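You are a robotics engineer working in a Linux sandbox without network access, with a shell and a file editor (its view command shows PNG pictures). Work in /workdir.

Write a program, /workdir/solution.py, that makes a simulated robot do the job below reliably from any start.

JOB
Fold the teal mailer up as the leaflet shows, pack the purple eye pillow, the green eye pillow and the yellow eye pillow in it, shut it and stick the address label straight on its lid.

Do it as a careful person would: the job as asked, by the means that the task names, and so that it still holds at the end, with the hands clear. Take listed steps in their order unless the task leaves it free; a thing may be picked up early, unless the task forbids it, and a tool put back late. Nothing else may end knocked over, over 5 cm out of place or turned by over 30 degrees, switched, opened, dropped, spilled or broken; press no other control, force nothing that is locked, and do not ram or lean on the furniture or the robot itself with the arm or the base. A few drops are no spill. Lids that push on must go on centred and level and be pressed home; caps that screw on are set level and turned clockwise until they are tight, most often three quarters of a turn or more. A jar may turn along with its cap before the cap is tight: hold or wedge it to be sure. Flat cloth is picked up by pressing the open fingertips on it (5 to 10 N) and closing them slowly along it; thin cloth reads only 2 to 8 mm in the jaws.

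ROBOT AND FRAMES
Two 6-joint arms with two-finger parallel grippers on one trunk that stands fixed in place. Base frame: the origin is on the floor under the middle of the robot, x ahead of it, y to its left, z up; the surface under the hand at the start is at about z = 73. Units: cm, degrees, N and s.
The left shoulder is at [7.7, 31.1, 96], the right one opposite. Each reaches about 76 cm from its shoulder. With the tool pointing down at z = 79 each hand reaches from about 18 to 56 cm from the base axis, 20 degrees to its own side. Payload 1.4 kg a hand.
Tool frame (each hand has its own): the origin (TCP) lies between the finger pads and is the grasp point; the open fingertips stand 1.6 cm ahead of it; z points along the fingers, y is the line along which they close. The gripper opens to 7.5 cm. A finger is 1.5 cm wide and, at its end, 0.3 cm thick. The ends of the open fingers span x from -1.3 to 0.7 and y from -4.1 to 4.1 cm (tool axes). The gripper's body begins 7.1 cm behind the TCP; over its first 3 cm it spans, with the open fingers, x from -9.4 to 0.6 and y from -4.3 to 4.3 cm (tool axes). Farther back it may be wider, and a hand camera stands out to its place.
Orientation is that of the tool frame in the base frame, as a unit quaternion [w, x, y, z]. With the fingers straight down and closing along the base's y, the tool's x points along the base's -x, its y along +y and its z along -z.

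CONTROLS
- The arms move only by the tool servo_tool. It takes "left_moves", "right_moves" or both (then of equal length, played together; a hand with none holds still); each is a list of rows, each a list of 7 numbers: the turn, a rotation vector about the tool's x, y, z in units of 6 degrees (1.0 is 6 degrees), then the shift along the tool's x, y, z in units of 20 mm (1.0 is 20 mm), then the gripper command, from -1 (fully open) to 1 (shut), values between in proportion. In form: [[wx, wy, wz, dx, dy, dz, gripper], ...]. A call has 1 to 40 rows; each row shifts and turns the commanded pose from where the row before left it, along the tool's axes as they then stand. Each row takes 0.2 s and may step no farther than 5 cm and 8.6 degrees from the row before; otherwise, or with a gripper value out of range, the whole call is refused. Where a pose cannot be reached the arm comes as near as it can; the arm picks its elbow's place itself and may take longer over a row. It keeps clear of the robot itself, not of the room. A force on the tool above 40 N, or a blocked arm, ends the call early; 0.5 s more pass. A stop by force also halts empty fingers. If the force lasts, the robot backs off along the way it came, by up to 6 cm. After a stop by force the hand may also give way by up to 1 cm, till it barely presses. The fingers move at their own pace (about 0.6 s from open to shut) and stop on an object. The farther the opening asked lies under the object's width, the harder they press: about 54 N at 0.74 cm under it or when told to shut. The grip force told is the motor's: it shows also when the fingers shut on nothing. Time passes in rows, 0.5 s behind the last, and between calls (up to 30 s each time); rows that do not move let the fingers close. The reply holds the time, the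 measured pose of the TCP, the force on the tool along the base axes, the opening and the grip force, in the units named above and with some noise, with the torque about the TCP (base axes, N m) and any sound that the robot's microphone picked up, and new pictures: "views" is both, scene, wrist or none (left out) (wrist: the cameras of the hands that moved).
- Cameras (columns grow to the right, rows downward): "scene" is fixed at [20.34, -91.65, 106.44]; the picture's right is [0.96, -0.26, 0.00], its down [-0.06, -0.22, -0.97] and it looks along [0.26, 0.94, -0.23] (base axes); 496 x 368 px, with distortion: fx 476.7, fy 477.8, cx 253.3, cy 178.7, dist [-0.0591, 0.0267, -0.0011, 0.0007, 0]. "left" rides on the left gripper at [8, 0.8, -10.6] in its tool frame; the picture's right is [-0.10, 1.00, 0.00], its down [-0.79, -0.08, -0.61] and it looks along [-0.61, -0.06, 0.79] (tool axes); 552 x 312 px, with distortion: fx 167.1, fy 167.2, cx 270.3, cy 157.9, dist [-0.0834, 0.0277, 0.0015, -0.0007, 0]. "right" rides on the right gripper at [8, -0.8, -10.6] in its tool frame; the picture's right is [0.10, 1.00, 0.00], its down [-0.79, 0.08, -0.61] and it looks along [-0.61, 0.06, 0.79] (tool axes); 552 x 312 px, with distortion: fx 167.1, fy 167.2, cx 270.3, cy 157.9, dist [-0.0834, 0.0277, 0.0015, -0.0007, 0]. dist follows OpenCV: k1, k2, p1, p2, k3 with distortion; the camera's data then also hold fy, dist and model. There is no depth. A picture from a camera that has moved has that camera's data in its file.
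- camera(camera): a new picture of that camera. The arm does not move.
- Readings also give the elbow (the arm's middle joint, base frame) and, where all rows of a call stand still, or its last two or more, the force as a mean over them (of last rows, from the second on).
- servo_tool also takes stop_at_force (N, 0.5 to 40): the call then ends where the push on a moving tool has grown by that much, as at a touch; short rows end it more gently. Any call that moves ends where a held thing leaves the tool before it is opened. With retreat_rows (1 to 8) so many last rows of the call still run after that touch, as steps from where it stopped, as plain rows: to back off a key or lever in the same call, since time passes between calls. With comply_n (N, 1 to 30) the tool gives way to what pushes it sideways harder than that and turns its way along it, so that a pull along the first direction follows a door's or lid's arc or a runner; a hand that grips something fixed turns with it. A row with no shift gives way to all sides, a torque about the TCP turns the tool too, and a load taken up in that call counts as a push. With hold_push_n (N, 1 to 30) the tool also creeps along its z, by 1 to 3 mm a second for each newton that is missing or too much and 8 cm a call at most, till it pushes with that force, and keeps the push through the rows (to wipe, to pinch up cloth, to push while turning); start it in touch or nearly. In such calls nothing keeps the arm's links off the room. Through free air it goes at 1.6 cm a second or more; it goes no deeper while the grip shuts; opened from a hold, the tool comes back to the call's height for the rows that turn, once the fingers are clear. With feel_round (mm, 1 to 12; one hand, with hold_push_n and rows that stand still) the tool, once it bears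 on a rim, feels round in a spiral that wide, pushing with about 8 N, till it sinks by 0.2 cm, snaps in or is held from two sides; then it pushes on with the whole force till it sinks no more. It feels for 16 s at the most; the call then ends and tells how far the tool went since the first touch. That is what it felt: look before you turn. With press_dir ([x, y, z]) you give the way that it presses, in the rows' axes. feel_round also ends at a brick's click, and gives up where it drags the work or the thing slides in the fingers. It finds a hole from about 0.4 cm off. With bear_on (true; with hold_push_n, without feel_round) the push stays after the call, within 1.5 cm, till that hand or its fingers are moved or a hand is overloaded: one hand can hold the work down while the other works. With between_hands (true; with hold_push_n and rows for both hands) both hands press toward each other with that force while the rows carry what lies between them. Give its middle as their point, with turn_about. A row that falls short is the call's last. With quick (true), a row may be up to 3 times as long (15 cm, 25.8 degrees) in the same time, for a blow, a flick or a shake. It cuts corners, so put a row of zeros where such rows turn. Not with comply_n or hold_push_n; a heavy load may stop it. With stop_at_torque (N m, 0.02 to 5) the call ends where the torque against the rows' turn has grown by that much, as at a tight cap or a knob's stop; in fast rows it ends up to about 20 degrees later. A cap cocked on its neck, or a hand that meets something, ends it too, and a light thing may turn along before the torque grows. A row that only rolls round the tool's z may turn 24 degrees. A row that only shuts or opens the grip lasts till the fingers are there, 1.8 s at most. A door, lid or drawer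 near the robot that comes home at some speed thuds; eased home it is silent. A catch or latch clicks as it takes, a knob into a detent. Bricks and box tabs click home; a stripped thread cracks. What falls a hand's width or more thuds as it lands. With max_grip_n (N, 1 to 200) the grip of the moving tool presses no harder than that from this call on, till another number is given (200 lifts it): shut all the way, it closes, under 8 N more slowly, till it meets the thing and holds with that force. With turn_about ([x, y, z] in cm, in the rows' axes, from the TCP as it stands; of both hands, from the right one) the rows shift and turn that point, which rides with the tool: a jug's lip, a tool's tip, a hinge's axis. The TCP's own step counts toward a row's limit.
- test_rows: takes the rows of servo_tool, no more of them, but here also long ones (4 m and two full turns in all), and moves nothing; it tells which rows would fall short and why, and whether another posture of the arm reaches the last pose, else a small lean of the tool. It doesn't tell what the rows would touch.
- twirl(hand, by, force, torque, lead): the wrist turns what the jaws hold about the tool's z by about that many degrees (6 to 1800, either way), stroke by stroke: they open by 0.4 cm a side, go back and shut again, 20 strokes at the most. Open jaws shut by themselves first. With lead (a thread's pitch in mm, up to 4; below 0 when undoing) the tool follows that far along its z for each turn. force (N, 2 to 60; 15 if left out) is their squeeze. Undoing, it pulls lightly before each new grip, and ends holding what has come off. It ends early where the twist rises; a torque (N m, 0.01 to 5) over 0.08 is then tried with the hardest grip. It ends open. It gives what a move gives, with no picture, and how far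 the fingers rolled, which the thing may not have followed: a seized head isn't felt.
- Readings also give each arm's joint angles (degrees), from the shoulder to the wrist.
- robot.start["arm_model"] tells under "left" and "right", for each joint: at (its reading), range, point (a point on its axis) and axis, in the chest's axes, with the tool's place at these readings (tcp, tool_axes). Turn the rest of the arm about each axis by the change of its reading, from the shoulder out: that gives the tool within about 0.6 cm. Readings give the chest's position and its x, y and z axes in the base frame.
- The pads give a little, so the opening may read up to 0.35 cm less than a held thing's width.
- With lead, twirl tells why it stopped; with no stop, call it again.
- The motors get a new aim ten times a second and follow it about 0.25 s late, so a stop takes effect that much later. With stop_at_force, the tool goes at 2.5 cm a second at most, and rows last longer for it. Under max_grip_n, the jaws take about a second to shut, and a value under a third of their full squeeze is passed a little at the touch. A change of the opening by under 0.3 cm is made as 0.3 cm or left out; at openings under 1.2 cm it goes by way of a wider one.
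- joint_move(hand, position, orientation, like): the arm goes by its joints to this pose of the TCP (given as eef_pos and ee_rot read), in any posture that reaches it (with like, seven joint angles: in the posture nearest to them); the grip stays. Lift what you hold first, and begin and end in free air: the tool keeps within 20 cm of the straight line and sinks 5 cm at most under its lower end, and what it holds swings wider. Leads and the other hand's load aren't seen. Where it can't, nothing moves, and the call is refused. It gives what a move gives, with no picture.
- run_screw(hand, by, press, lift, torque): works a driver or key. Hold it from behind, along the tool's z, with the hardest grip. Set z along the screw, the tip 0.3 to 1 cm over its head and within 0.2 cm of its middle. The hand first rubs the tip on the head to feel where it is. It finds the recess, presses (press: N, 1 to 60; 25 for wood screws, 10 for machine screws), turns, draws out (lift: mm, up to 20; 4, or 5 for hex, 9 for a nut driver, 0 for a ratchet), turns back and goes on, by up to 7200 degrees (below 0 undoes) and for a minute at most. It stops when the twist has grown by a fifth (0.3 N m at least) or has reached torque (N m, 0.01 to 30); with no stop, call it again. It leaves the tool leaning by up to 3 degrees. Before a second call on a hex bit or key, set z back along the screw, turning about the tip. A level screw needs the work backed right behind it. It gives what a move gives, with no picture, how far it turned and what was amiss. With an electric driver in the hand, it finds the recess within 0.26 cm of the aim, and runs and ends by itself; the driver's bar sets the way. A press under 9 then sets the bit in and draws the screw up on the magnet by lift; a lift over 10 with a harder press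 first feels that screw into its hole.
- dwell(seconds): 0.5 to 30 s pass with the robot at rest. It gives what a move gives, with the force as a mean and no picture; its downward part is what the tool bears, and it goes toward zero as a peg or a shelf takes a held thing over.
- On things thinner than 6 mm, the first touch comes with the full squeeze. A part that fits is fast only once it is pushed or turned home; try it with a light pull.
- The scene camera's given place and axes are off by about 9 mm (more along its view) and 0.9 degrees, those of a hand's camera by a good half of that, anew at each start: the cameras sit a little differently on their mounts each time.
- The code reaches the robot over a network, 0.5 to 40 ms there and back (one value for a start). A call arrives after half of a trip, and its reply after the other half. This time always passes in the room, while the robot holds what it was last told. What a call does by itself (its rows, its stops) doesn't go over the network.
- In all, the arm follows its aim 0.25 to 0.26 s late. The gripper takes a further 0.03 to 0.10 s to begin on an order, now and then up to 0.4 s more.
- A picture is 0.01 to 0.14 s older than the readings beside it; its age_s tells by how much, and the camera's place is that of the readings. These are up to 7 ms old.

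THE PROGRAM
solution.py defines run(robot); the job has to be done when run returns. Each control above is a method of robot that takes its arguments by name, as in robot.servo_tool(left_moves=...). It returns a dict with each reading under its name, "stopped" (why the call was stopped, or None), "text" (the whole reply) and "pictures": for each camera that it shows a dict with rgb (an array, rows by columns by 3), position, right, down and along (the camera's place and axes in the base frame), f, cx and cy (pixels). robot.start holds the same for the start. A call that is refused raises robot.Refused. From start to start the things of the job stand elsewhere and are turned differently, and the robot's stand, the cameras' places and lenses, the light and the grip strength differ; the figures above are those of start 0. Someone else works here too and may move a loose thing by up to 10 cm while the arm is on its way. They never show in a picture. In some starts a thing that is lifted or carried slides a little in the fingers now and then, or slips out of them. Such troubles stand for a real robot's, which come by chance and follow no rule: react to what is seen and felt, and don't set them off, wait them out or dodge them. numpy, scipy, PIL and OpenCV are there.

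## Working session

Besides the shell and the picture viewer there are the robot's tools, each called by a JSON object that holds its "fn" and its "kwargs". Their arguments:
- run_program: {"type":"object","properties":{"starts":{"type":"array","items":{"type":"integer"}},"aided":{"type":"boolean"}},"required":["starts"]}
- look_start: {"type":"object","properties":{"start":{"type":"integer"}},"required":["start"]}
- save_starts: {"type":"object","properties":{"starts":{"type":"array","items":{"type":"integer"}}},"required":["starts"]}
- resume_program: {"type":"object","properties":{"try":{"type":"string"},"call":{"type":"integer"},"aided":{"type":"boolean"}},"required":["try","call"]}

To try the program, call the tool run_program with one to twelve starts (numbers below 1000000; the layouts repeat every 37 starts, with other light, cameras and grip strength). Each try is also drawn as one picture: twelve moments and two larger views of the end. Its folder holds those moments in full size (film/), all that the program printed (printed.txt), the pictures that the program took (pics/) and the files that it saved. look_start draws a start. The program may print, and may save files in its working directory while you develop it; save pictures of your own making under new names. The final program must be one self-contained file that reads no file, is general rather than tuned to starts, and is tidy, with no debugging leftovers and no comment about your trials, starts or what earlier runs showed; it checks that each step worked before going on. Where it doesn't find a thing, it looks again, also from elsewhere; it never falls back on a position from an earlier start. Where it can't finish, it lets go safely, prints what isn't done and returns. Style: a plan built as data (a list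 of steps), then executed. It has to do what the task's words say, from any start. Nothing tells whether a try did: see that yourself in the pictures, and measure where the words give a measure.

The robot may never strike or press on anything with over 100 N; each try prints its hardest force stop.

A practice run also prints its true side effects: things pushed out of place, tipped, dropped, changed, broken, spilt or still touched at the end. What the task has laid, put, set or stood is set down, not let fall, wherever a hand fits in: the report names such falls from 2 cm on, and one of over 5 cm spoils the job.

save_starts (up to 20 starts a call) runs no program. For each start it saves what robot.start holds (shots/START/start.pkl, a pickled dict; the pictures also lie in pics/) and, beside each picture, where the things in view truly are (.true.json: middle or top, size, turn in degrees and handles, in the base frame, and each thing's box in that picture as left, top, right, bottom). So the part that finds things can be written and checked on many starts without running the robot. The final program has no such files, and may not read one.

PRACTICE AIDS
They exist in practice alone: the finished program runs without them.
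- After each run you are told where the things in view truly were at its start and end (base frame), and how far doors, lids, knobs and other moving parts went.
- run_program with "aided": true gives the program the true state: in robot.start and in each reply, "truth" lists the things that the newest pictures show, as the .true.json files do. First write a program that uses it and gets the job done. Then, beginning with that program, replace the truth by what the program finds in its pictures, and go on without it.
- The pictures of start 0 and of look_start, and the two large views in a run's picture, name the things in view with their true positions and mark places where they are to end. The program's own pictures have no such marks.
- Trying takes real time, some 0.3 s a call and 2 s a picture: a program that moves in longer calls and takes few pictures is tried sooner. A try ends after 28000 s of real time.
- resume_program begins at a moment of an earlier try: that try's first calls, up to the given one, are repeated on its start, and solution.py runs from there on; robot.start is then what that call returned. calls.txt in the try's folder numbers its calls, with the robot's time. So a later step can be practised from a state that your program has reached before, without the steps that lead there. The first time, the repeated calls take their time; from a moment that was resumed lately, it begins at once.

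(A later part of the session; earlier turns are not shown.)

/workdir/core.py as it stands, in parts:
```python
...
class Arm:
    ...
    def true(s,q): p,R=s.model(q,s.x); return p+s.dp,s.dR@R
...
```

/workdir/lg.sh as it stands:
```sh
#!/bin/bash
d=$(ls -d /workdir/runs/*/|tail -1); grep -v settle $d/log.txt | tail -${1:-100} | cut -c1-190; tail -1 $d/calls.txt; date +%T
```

```bash
cd /workdir; ./lg.sh 70
```

```text
resumed True
[re] t=216.5 n=1 [39.9, 0.0, 73.2] -91.0 0 fw=87 lbe=-10 lfe=88 llwg=11 rbe=-10 riw=28
     right err [-0.36  0.02 -0.15] [-0.8  0.5  0.5] push [ -0.2  -0.4 -18.4] o 0.21 56.1 q [ 39.  30. 125.  10.  78. -53.]
[ear over] t=226.0 n=2 [39.9, 0.0, 73.2] -91.0 0 bw=64 fw=86 lbe=154 lfe=88 llwg=11
     left err [ 0.77 -0.02  0.63] [-0.5 -1.7  0.4] push [ 2.6 -1.8 -3. ] o 0.0 42.7 q [ 30.  31. 122. -13.  98.  51.]
[ear] t=229.0 n=3 [39.9, 0.0, 73.2] -91.0 0 fw=86 lbe=77 lfe=88 llwg=11 riw=28
[tapped] t=239.2 n=4 [39.8, 0.1, 73.2] -90.0 0 fw=86 lbe=77 llwg=12 rbe=-9 riw=28
[under] t=247.6 n=5 [40.2, 0.0, 74.8] -91.0 14 bw=75 fw=86 lfe=88 rbe=-8 riw=28
     left err [-0.14  0.04  0.03] [-0.1  0.4 -0.4] push [ 0.8 -1.2 -0.9] o 0.0 43.6 q [-16.  38. 136.  -8.  39.   2.]
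     right err [0.34 0.18 0.04] [ 0.1 -0.7  0.4] push [-0.3 -0.2 -1.8] o 0.21 55.8 q [ 33.  34. 107.  36.  69. -57.]
[up] t=252.5 n=6 [40.8, -0.3, 73.2] -93.0 0 fw=85 lbe=85 lfe=88 liw=7 llwg=12 low=77 lwt=7 riw=28
     left err [-0.18  0.07  0.11] [-0.  -0.  -0.3] push [ 1.4 -4.1 -2.6] o 7.5 0.1 q [  2.  20. 139. -12.  45.  26.]
[160] t=254.3 n=7 [40.8, -0.3, 73.1] -93.0 0 fw=85 lbe=95 lfe=106 liw=13 llwg=12 low=91 lwt=30 riw=28
     left err [0.08 0.33 0.19] [0.2 0.2 0.4] push [ 1.5 -4.7 -4.1] o 7.5 0.0 q [ 12.  22. 134. -10.  58.  30.]
[level] t=255.3 n=8 [40.8, -0.3, 73.1] -93.0 0 fw=85 lbe=100 lfe=110 liw=19 llwg=12 low=92 lwt=52 riw=28
     left err [0.08 0.46 0.36] [-0.2  0.2  0.3] push [ 1.8 -5.5 -7.1] o 5.29 0.2 q [ 18.  21. 131.  -5.  67.  31.]
[205] t=256.2 n=9 [40.8, -0.3, 73.1] -93.0 0 fw=85 lbe=100 lfe=133 liw=57 llwg=12 low=93 lwt=40 riw=28
     left err [ 0.14 -0.1   1.28] [-1.6 -0.3 -0.4] push [  3.8  -6.7 -13.6] o 4.3 0.0 q [ 24.  21. 126.   3.  79.  30.]
   !! stopped in row 2 (left hand): the held thing left the tool; the commanded pose is now the measured one
[234] t=257.8 n=10 [40.9, -0.3, 73.2] -93.0 0 fw=85 lbe=95 lfe=104 liw=75 llwg=12 low=91 lwt=32 riw=28
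     left err [0. 0. 0.] [0. 0. 0.] push [0. 0. 0.] o 2.74 2.5 q [ 30.  22. 120.  12.  90.  31.]
[258] t=260.3 n=11 [40.9, -0.4, 73.2] -93.0 0 fw=85 lbe=92 lfe=98 liw=103 llwg=12 low=91 lwt=19 riw=28
     left err [ 0.24 -0.76  3.01] [-2.2 -0.5 -0.3] push [  7.   -4.8 -20.6] o 1.91 22.1 q [ 33.  25. 115.  18.  99.  32.]
[shut] t=261.8 n=12 [40.9, -0.4, 73.2] -93.0 0 fw=85 lbe=92 lfe=97 liw=105 llwg=12 low=91 lwt=19 riw=28
     left err [ 0.34 -0.65  3.46] [-1.8 -0.7 -0.1] push [  8.6  -3.8 -24. ] o 1.89 20.6 q [ 33.  25. 115.  18.  99.  32.]
[rolled] t=264.4 n=14 [40.9, -0.3, 73.2] -92.0 0 fw=85 lbe=78 lfe=88 liw=58 llwg=12 low=51 lwt=24 riw=28
163 264.4 s camera
22:35:21
```

```bash
cd /workdir; python3 - <<'E'
import json,glob
seen={}
for f in glob.glob('shots/30/pics/*.true.json')+glob.glob('shots/3/pics/*.true.json'):
    for t in json.load(open(f))['things']:
        if 'mailer' in t['name'] and t['name'] not in seen and 'right' not in t['name']: seen[t['name']]=1; print({k:v for k,v in t.items() if k not in('box','yaw','centre')})
E
python3 - <<'E'
import cv2,glob,numpy as np
f=sorted(glob.glob('/workdir/runs/053_start30/pics/*left.png')); print(f[-1]); a=cv2.imread(f[-1])
g=sorted(glob.glob('/workdir/runs/052_start30/pics/*left.png')); b=cv2.imread(g[-2])
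l=cv2.imread(glob.glob('/workdir/runs/050_start30/pics/*scene.png')[0])
s=sorted(glob.glob('/workdir/runs/050_start30/pics/*scene.png')); c=cv2.imread(s[-5])[110:230,120:260]
cv2.imwrite('/workdir/v/a.png',np.hstack([cv2.resize(a,(850,480)),cv2.resize(c,(560,480),interpolation=cv2.INTER_CUBIC)]))
E
```

```text
{'name': 'teal mailer', 'size': [21.6, 13.3, 0.3], 'tilt': 0, 'foot_top_z': [73.0, 73.3]}
{'name': 'teal mailer inside', 'top': [37.1, -0.6, 73.3], 'size': [17.2, 10.6]}
{'name': 'teal mailer front wall', 'moves': 'turns', 'axis': [-0.04, 1.0, 0.0], 'pivot': [30.0, -0.9, 73.1], 'now': 0.0, 'shut_open': [90.0, 0.0]}
{'name': 'teal mailer left front ear', 'handles': [[26.6, 14.9, 73.1]], 'moves': 'turns', 'axis': [1.0, 0.04, 0.0], 'pivot': [26.3, 9.4, 73.1], 'now': -0.0, 'shut_open': [90.0, 0.0]}
{'name': 'teal mailer left outer wall', 'moves': 'turns', 'axis': [1.0, 0.04, 0.0], 'pivot': [36.2, 10.2, 73.1], 'now': 0.0, 'shut_open': [90.0, 0.0]}
{'name': 'teal mailer back wall', 'moves': 'turns', 'axis': [0.04, -1.0, 0.0], 'pivot': [43.3, -0.3, 73.1], 'now': -0.0, 'shut_open': [90.0, 0.0]}
/workdir/runs/053_start30/pics/196_left.png
```

View /workdir/v/a.png

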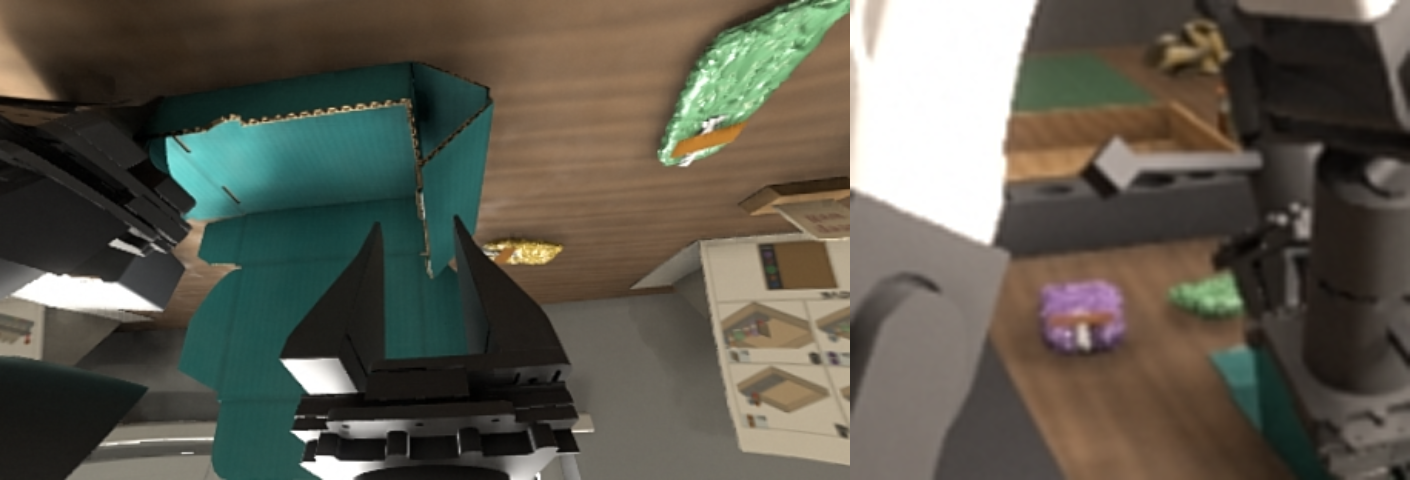

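```bash
cd /workdir; ls; wc -l *.py; cat core.py
```

```text
__pycache__
ba.py
box.py
cal.py
cal2.py
cam.py
colfit.py
core.py
crop.py
dp.py
ex.py
fit.py
fitk.py
flat.py
kin.py
last.sh
lay.py
lg.sh
lib.py
mock.py
mont.py
old
ops.py
pics
poses.pkl
runs
shots
solution.py
start0
tab.py
tab2.py
tips.py
v
   24 ba.py
   45 box.py
   43 cal.py
   48 cal2.py
   20 cam.py
   23 colfit.py
  205 core.py
    8 crop.py
   37 dp.py
   15 ex.py
   66 fit.py
   18 fitk.py
   19 flat.py
   41 kin.py
   36 lay.py
  104 lib.py
   34 mock.py
   12 mont.py
  182 ops.py
    6 solution.py
   18 tab.py
   24 tab2.py
   39 tips.py
 1067 total
import numpy as np, cv2, pickle, time, glob, copy
from scipy.spatial.transform import Rotation as Rot
from scipy.spatial import cKDTree
LOG=None
def log(*a):
    global LOG
    if LOG is None: LOG=open('log.txt','w')
    np.set_printoptions(precision=2,suppress=True,linewidth=220)
    print(*[round(float(x),2) if isinstance(x,float) else x for x in a],file=LOG,flush=True)
EX,EY,EZ=np.eye(3); O3=np.zeros(3)
HANDS=('left','right'); SIDE={'left':1,'right':-1}; OTHER={'left':'right','right':'left'}
def A(*v): return np.array(v,float)
def sind(a): return np.sin(np.radians(a))
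def cosd(a): return np.cos(np.radians(a))
def rv(v): return Rot.from_rotvec(np.asarray(v,float)).as_matrix()
def logR(R): return Rot.from_matrix(R).as_rotvec()
def unit(v): v=np.asarray(v,float); return v/np.linalg.norm(v,axis=-1,keepdims=True)
def rot(axis,deg): return rv(np.multiply.outer(np.radians(deg),unit(axis)))
def quat(q): return Rot.from_quat([q[1],q[2],q[3],q[0]]).as_matrix()
def cross(a,b): return np.cross(a,b)
def tr(R): return np.swapaxes(R,-1,-2)
def mv(R,v): return (R@np.asarray(v,float)[...,None])[...,0]
def frame(z,x=None,y=None):
    z=unit(z)
    if x is not None: x=np.asarray(x,float); x=unit(x-z*(x@z)); y=cross(z,x)
    else: y=np.asarray(y,float); y=unit(y-z*(y@z)); x=cross(y,z)
    return np.column_stack([x,y,z])
KP=A(80,80,80,10,10,10)
RANGE=A((-148,173),(-88,118),(2,175),(-88,88),(2,178),(-118,118))
PLAY=A(.22,.32,.3,.28,.3,.25)
WRIST=A(4.4,0,16.63); FORE=A(-6,0,24.5)
def hand_balls(o,k):
    S=[]
    for s in(-1,1):
        for z,xm,th in((1.3,-.9,.35),(0,-1.6,.6),(-1.5,-2.6,1.0),(-3,-4,1.4),(-4.5,-5.6,1.9),(-6,-7.6,2.4)):
            r=max(th/2,.3); S+=[(x,s*(o/2+th/2),z,r,0) for x in np.linspace(xm+r,.6-r,max(2,int((.6-xm)/1.2)))]
    S+=[(x,y,-8.6,1.6,1) for x in(-7.9,-5.5,-3.3,-.9) for y in(-3.3,-1.1,1.1,3.3)]
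    S+=[(-4.4,0,z,3,2) for z in(-12,-14.5,-17,-19)]+[(x,0,-11,1,3) for x in(0,2,4,6)]+[(8.5,.8*k,-11.2,1.8,3)]
    return np.array(S)
NAMES=['finger','plate','motor','camera','wrist','forearm','upper']
class Arm:
    def __init__(s,start,h):
        s.k=SIDE[h]; s.base=A(*start['chest position'])+A(6,30*s.k,0); s.x=np.zeros(24); s.dp=O3; s.dR=np.eye(3)
    def chain(s,q):
        q=np.moveaxis(q,-1,0); R1=rot(EZ,-s.k*q[0]); R2,R3,R4=(R1@rot(EY,a) for a in np.cumsum(q[1:4],0)); R5=R4@rot(EX,s.k*(90-q[4])); R=R5@rot(EZ,-s.k*q[5])
        P2=s.base+2*R1[...,0]; P3=P2+26.4*R2[...,2]; P4=P3+R3@FORE; P5=P4+7.39*R4[...,2]
        return P5+R@WRIST,R,np.stack([P2*0+s.base,P2,P3,P4,P5,P5],-2),np.stack([-s.k*R1[...,2],R1[...,1],R1[...,1],R1[...,1],-s.k*R4[...,0],-s.k*R[...,2]],-2)
    def inverse(s,p,R):
        C=p-R@WRIST-s.base; yaw=np.degrees(np.arctan2(C[...,1],C[...,0])); M=rot(EZ,-yaw)@R
        pitch=np.degrees(np.arctan2(M[...,0,2],M[...,2,2])+np.pi/4)%360-45
        r=np.hypot(C[...,0],C[...,1])-2-7.39*sind(pitch); z=C[...,2]-7.39*cosd(pitch); L=np.linalg.norm(FORE)
        bend=np.arccos(np.clip((r*r+z*z-26.4**2-L*L)/(2*26.4*L),-1,1))
        q2=np.degrees(np.arctan2(r,z)-np.arctan2(L*np.sin(bend),26.4+L*np.cos(bend))); q3=np.degrees(bend-np.arctan2(FORE[0],FORE[2]))
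        return np.stack([-s.k*yaw,q2,q3,pitch-q2-q3,90+s.k*np.degrees(np.arcsin(np.clip(M[...,1,2],-1,1))),-s.k*np.degrees(np.arctan2(M[...,1,0],M[...,1,1]))],-1)
    def model(s,q,x):
        p,R,P,Ax=s.chain(q+x[:6]+x[18:24]*(q-A(30,40,95,40,90,0))/57); B=rv(np.radians(x[15:18])); R=B@R; o=s.base-4.1*EZ
        return o+x[12:15]+(p-o)@B.T+R@x[6:9],R@rv(np.radians(x[9:12]))
    def true(s,q): p,R=s.model(q,s.x); return p+s.dp,s.dR@R
    def solve(s,p,R):
        pn,Rn=p,R
        for _ in range(6):
            q=s.inverse(pn,Rn); pt,Rt=s.true(q); pn=pn+p-pt; Rn=R@tr(Rt)@Rn
        return q
    def margin(s,q):
        m=np.minimum(q-RANGE[:,0],RANGE[:,1]-q); m[...,2]=np.minimum(m[...,2],q[...,2]-25); return m
    def sag(s,q,F,at,T=O3):
        p,R,P,Ax=s.chain(q); return np.degrees((mv(cross(Ax,(p+mv(R,at))[...,None,:]-P),F)/100+mv(Ax,T))/KP)
    def balls(s,q,o):
        p,R=s.true(q); _,_,P,Ax=s.chain(q); H=hand_balls(o,s.k); t=np.linspace(0,1,8)[:,None]; P=P[...,None,:]; Ax=Ax[...,None,:]
        d=unit(P[...,3,:,:]-P[...,2,:,:]); k=P[...,2,:,:]+d*1.4+cross(d,Ax[...,2,:,:])*5.8
        C=np.concatenate([p[...,None,:]+H[:,:3]@tr(R),P[...,4,:,:]+s.k*5.45*Ax[...,4,:,:],P[...,3,:,:],k+(P[...,3,:,:]-k)*t,P[...,1,:,:]+(P[...,2,:,:]-P[...,1,:,:])*t],-2)
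        return C,np.r_[H[:,3],3.4,4,[3.3]*8,[3.8]*8],np.r_[H[:,4],4,4,[5]*8,[6]*8].astype(int)
class W:
    """waypoint: tool point `at` at p, orientation R, opening o, pushing with F"""
    def __init__(s,p,R,o=None,at=O3,F=O3,T=O3,joint=False,card=None): s.card=card;s.joint=joint;s.p=np.array(p,float);s.R=R;s.o=o;s.at=np.array(at,float);s.F=np.array(F,float);s.T=np.array(T,float)
    def point(s,at=O3): return s.p+s.R@(np.asarray(at,float)-s.at)
    def but(s,d=O3,**k):
        w=copy.copy(s); w.p=w.p+d; w.joint=False
        for a,v in k.items(): setattr(w,a,np.array(v,float) if a in('F','T','p') else v)
        return w
class Block:
    def __init__(s,c,yaw,size,room=1.,lean=0): s.c=A(*c); s.R=rot(EZ,yaw)@rot(EY,lean); s.half=A(*size)/2; s.room=room; s.yaw=yaw
    def distance(s,P):
        d=np.abs((P-s.c)@s.R)-s.half; return np.linalg.norm(np.maximum(d,0),axis=-1)+np.minimum(d.max(-1),0)
def tip(y=0.,x=-.2): return A(x,y,1.6)
def gaps(arm,q,o,other=None,cloud=None,fingers=False,blocks={}):
    """room to spare, by kind: all above 0 is good"""
    q=np.atleast_2d(q); C,r,n=arm.balls(q,o); m=arm.margin(q).min(0); out={'q%d'%(m.argmin()+1):(m.min()-4)/3}
    def put(name,D,sel): D=np.where(sel,D,99).min(0); out[name+':'+NAMES[n[D.argmin()]]]=D.min()
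    put('table',C[...,2]-r-74.2,n>0)
    put('shelf',np.hypot(np.maximum(C[...,0]-16.5,0),np.maximum(C[...,2]-83.4,0))-r-2,n<5)
    put('shoulder',np.linalg.norm(np.maximum(np.abs(np.abs(C)-A(8,30,90))-A(7,5,9),0),axis=-1)-r-2,n<4)
    if other is not None: put('arm',(np.linalg.norm(C[:,:,None]-other[0],axis=-1)-other[1]).min(-1)-r-2.2,n>=0)
    for k,c in (cloud or {}).items(): put(k,cKDTree(c).query(C)[0]-r-.5,n>=(0 if fingers else 1))
    for k,b in blocks.items(): put(k,b.distance(C)-r-b.room,n>=0)
    return out
def worst(g,lim=0): return ' '.join(f'{k}={v:.1f}' for k,v in sorted(g.items(),key=lambda e:e[1]) if v<lim)
SKIP=('pictures','text','truth','arm_model')
class Bot:
    def __init__(s,robot):
        s.r=robot; s.last=robot.start; s.mock=type(robot).__name__=='Mock'
        if s.mock: KP[:]=1e5; PLAY[:]=0
        s.arm={h:Arm(robot.start,h) for h in HANDS}
        s.cmd={}; s.way={}; s.qw={}; s.truth={}; s.t0=time.time(); s.rec=[]; s.mem={}; s.hist=[]; s.mount={}; s.watch=None; s.lead={}; s.trim={}
        for h in HANDS: s.sync(h); s.way[h].o=7.5
        s.note(robot.start)
        if s.last['clock']>0:
            best=None
            for f in sorted(glob.glob('/workdir/runs/*/state2.pkl'))[::-1]:
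                for e in pickle.load(open(f,'rb')):
                    if abs(e['last']['clock']-s.last['clock'])<.35 and all(np.abs(np.array(e['last'][h+'_eef_pos'])-s.last[h+'_eef_pos']).max()<.25 for h in HANDS): best=e
                if best: break
            if best: s.__dict__.update({k:v for k,v in best.items() if k!='last'})
            log('resumed',best is not None)
    def save(s):
        if s.mock: return
        s.hist.append(copy.deepcopy(dict(last={k:v for k,v in s.last.items() if k not in SKIP},**{k:getattr(s,k) for k in('cmd','way','qw','mem','arm','mount','lead','trim')})))
        pickle.dump(s.hist,open('state2.pkl','wb'))
    def note(s,r):
        for t in r.get('truth') or []: s.truth[t['name'].replace('teal mailer ','')]=t
    def read(s,h): return np.array(s.last[h+'_eef_pos']),quat(s.last[h+'_ee_rot'])
    def q(s,h): return s.arm[h].inverse(*s.read(h))
    def pose(s,h): return s.arm[h].true(s.q(h))
    def point(s,h,at): p,R=s.pose(h); return p+R@at
    def force(s,h): return np.array(s.last[h+'_ft_force'])
    def push(s,h,at=None):
        """force at the tool point from the joints' lag"""
        a=s.arm[h]; q=s.q(h); qc=a.inverse(*s.cmd[h]); p,R,P,Ax=a.chain(q)
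        J=cross(Ax,p+R@(s.way[h].at if at is None else at)-P)/100; w=A(1,1,1,3,3,3)
        return np.linalg.lstsq(J*w[:,None],np.radians(qc-q)*KP*w,rcond=None)[0]
    def sync(s,h):
        o=s.way[h].o if h in s.way else None
        s.cmd[h]=s.read(h); s.qw[h]=s.q(h); s.way[h]=W(*s.pose(h),o); s.lead[h]=np.zeros(6); s.trim[h]=np.zeros(6)
    def rebase(s,h):
        """after the arm's model changed"""
        w=s.way[h]; p,R=s.arm[h].true(s.qw[h]); s.way[h]=w.but(p=p+R@w.at,R=R)
    def took(s,r):
        s.last=r; s.note(r)
        extra=[l for l in r['text'].split('\n') if l and not l.startswith(('left_','right_','clock','chest','left joints','right joints','stops so far'))]
        if extra or r['stopped']: log('   !!',r['stopped'] or extra)
        return r
    def path(s,way,speed,turn):
        """joint angles, loaded joint angles and opening, row by row"""
        n=len(next(iter(way.values()))); cur={h:s.way[h] for h in way}; q={h:s.qw[h] for h in way}; out={h:([],[],[]) for h in way}
        for i in range(n):
            k=1; end={}
            for h in way:
                a,b=cur[h],way[h][i]; end[h]=s.arm[h].solve(b.point(),b.R)
                if b.o is None: b=way[h][i]=b.but(o=a.o)
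                k=max(k,np.abs(end[h]-q[h]).max()/max(turn,40)*5,np.linalg.norm(b.p-a.point(b.at))/speed*5,np.degrees(np.linalg.norm(logR(a.R.T@b.R)))/turn*5,np.linalg.norm(b.F-a.F)/4)
            k=int(np.ceil(k-1e-3)); t=np.arange(1,k+1)[:,None]/k
            for h in way:
                a,b=cur[h],way[h][i]; arm=s.arm[h]; R=a.R@rv(logR(a.R.T@b.R)*t)
                Q=q[h]+(end[h]-q[h])*t if b.joint else arm.solve(a.point(b.at)*(1-t)+b.p*t-R@b.at,R)
                if s.watch: s.watch(h,Q,b)
                if not s.mock and arm.margin(Q).min()<0: log('   UNREACHABLE',h,i,b.p,Q[arm.margin(Q).min(1).argmin()]); raise RuntimeError('unreachable')
                if b.joint: s.trim[h]=np.zeros(6)
                lead=[]
                for d in np.diff(Q,axis=0,prepend=[q[h]]): s.lead[h]=np.clip(s.lead[h]+1.5*d,-PLAY,PLAY); lead.append(s.lead[h])
                out[h][0].extend(Q); out[h][1].extend(Q+lead+s.trim[h]+arm.sag(Q,a.F*(1-t),a.at,a.T*(1-t))+arm.sag(Q,b.F*t,b.at,b.T*t)); out[h][2].extend([b.o]*k)
                cur[h]=b; q[h]=end[h]
        return out,cur,q
    def rows(s,way,speed,turn,hold):
        path,cur,q=s.path(way,speed,turn); out={h:[] for h in way}; cmd={h:s.cmd[h] for h in way}; pose={h:s.arm[h].chain(np.array(path[h][1]))[:2] for h in way}
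        for i in range(len(next(iter(path.values()))[0])):
            step={h:(pose[h][0][i]-cmd[h][0],logR(cmd[h][1].T@pose[h][1][i])) for h in way}
            m=int(max(max(np.linalg.norm(d)/4.8,np.degrees(np.linalg.norm(w))/8.4) for d,w in step.values()))+1
            for h,(d,w) in step.items():
                out[h]+=[[*(np.degrees(w)/6/m),*((cmd[h][1]@rv(w*l/m)).T@d/m/2),float(np.clip(1-path[h][2][i]/3.75,-1,1))] for l in range(m)]
                cmd[h]=pose[h][0][i],pose[h][1][i]
        for h in way: out[h]+=[[0]*6+out[h][-1][6:]]*hold
        return out,cur,q,cmd
    def move(s,speed=10,turn=35,hold=0,**kw):
        way={h:kw.pop(h) for h in HANDS if h in kw}; way={h:list(w) if isinstance(w,(list,tuple)) else [w] for h,w in way.items()}
        rows,cur,q,cmd=s.rows(way,speed,turn,hold)
        for a in range(0,len(next(iter(rows.values()))),40):
            r=s.took(s.r.servo_tool(**{h+'_moves':[[float(x) for x in w] for w in rows[h][a:a+40]] for h in way},**kw))
            bad=r['stopped'] or 'out of reach' in r['text']
            if bad: break
        s.way.update(cur); s.qw.update(q); s.cmd.update(cmd)
        if bad:
            for h in (HANDS if r['stopped'] else way): s.sync(h)
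        s.save()
        if 'out of reach' in r['text']: raise RuntimeError('fell short')
        return not bad
    def settle(s,h,tol=.12):
        w=s.way[h]
        for i in range(3):
            p,R=s.pose(h); miss=max(np.linalg.norm(p+R@w.at-w.p),np.linalg.norm(logR(R@w.R.T))*10); log('    settle',h,p+R@w.at-w.p,np.degrees(logR(R@w.R.T)))
            if miss<tol: break
            s.trim[h]=s.trim[h]+s.qw[h]-s.q(h); s.move(**{h:w.but()})
    def wait(s,t): s.took(s.r.dwell(seconds=t)); s.save()
    def look(s,cam):
        r=s.r.camera(camera=cam); s.note(r)
        s.rec.append(dict(cam=cam,pic=r['pictures'][cam],read={k:v for k,v in s.last.items() if k not in SKIP},truth=r.get('truth')))
        pickle.dump(s.rec,open('rec.pkl','wb'))
        return r['pictures'][cam]
    def state(s,tag='',cams=('scene',),hands=HANDS):
        s.truth={}
        for c in cams: s.look(c)
        m=s.truth.get('teal mailer',{})
        log(f'[{tag}] t={s.last["clock"]} n={len(s.rec)}',m.get('centre'),m.get('yaw'),m.get('tilt'),' '.join(''.join(w[0] for w in k.split())+('' if 'wing' not in k else 'g')+'=%d'%round(v['now']) for k,v in sorted(s.truth.items()) if 'now' in v and abs(v['now'])>1))
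        for h in hands:
            w=s.way[h]; p,R=s.pose(h)
            log('    ',h,'err',p+R@w.at-w.p,np.degrees(logR(R@w.R.T)).round(1),'push',s.push(h).round(1),'o',s.last[h+'_opening'],s.last[h+'_grip_force'],'q',s.q(h).round())
```

```bash
cd /workdir; cat box.py; cat solution.py
```

```text
from core import *
T=.15
def mirror(half): return half+[(u,-v) for u,v in half[::-1]]
def make():
    P={'base':(None,None,None,mirror([(-6.65,10.8),(6.65,10.8)])),
       'front':('base',(-6.65,0),(-1,0),mirror([(-6.65,10.5),(-13.12,10.5)])),
       'back':('base',(6.65,0),(1,0),mirror([(6.65,10.5),(13.16,10.5)])),
       'lid':('back',(13.16,0),(1,0),mirror([(13.16,9.7),(26.1,9.7)])),
       'tuck':('lid',(26.1,0),(1,0),mirror([(26.1,9.3),(30.3,9.1),(31.28,8.67),(31.88,7.6)]))}
    for s,n in((1,'L'),(-1,'R')):
        m=lambda pts,k=1:[(k*u,s*v) for u,v in pts]
        ear=[(6.9,10.5),(6.9,16.1),(7.3,16.52),(11.3,16.52),(12.78,14.1),(12.92,10.5)]
        P['fear'+n]=('front',(0,s*10.5),(0,s),m(ear,-1)); P['bear'+n]=('back',(0,s*10.5),(0,s),m(ear))
        P['outer'+n]=('base',(0,s*10.8),(0,s),m([(-6.8,10.8),(-6.8,17.33),(6.8,17.33),(6.8,10.8)]))
        P['top'+n]=('outer'+n,(0,s*17.33),(0,s),m([(-6.8,17.33),(-6.8,18.01),(6.8,18.01),(6.8,17.33)]))
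        P['inner'+n]=('top'+n,(0,s*18.01),(0,s),m([(-6.43,18.01),(-6.18,24.27),(6.18,24.27),(6.43,18.01)]))
        P['wing'+n]=('lid',(0,s*9.7),(0,s),m([(13.3,9.7),(14.3,11.88),(16.5,13.82),(18.7,15.04),(23.3,15.04),(25.2,9.7)]))
    return P
PANELS=make()
TRUE={'front':'front wall','back':'back wall','lid':'lid','tuck':'tuck flap'}
for n,w in(('L','left'),('R','right')): TRUE.update({'fear'+n:w+' front ear','bear'+n:w+' back ear','outer'+n:w+' outer wall','top'+n:w+' wall top','inner'+n:w+' inner wall','wing'+n:w+' lid wing'})
class Box:
    def __init__(s,c,yaw): s.c=np.array([c[0],c[1],73.]); s.yaw=yaw; s.a={n:0. for n in PANELS}
    @property
    def M(s): return rot(EZ,s.yaw)
    def P(s,u,v,z=0): return s.c+s.M@A(u,v,z)
    def D(s,u,v,z=0): return s.M@A(u,v,z)
    def frames(s,**over):
        """for each panel (R,t): flat (u,v,height over the card's middle) to the base frame"""
        a={**s.a,**over}; F={}
        for n,(par,H,out,poly) in PANELS.items():
            if par is None: F[n]=(s.M,s.c+T*EZ); continue
            R,t=F[par]; r=rot(A(out[1],-out[0],0),a[n]); H=A(*H,0); F[n]=(R@r,t+R@(H-r@H))
        return F
    def on(s,n,u,v,w=0,**over): R,t=s.frames(**over)[n]; return t+R@A(u,v,w)
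    def cloud(s,step=.7):
        out={}
        for n,(R,t) in s.frames().items():
            if n not in GRID:
                p=np.array(PANELS[n][3],np.float32); lo,hi=p.min(0),p.max(0)
                g=[(u,v) for u in np.linspace(lo[0],hi[0],int((hi[0]-lo[0])/step)+2) for v in np.linspace(lo[1],hi[1],int((hi[1]-lo[1])/step)+2) if cv2.pointPolygonTest(p,(float(u),float(v)),True)>-.1]
                GRID[n]=np.c_[np.array(g),np.zeros(len(g))]
            out[n]=t+GRID[n]@R.T
        return out
GRID={}
import sys; sys.path.insert(0,'/workdir')
from ops import *
def run(robot):
    s=Job(robot); b=s.b; s.box.a['back']=76; w=b.way['right'].but(R=s.ori(-20,2,90))
    b.move(right=w.but(o=2),hold=1); b.move(right=w,hold=4); s.accept('right'); s.see('re',hands=['right'])
    s.ear('left',1); s.tap(); s.roll('left')
```

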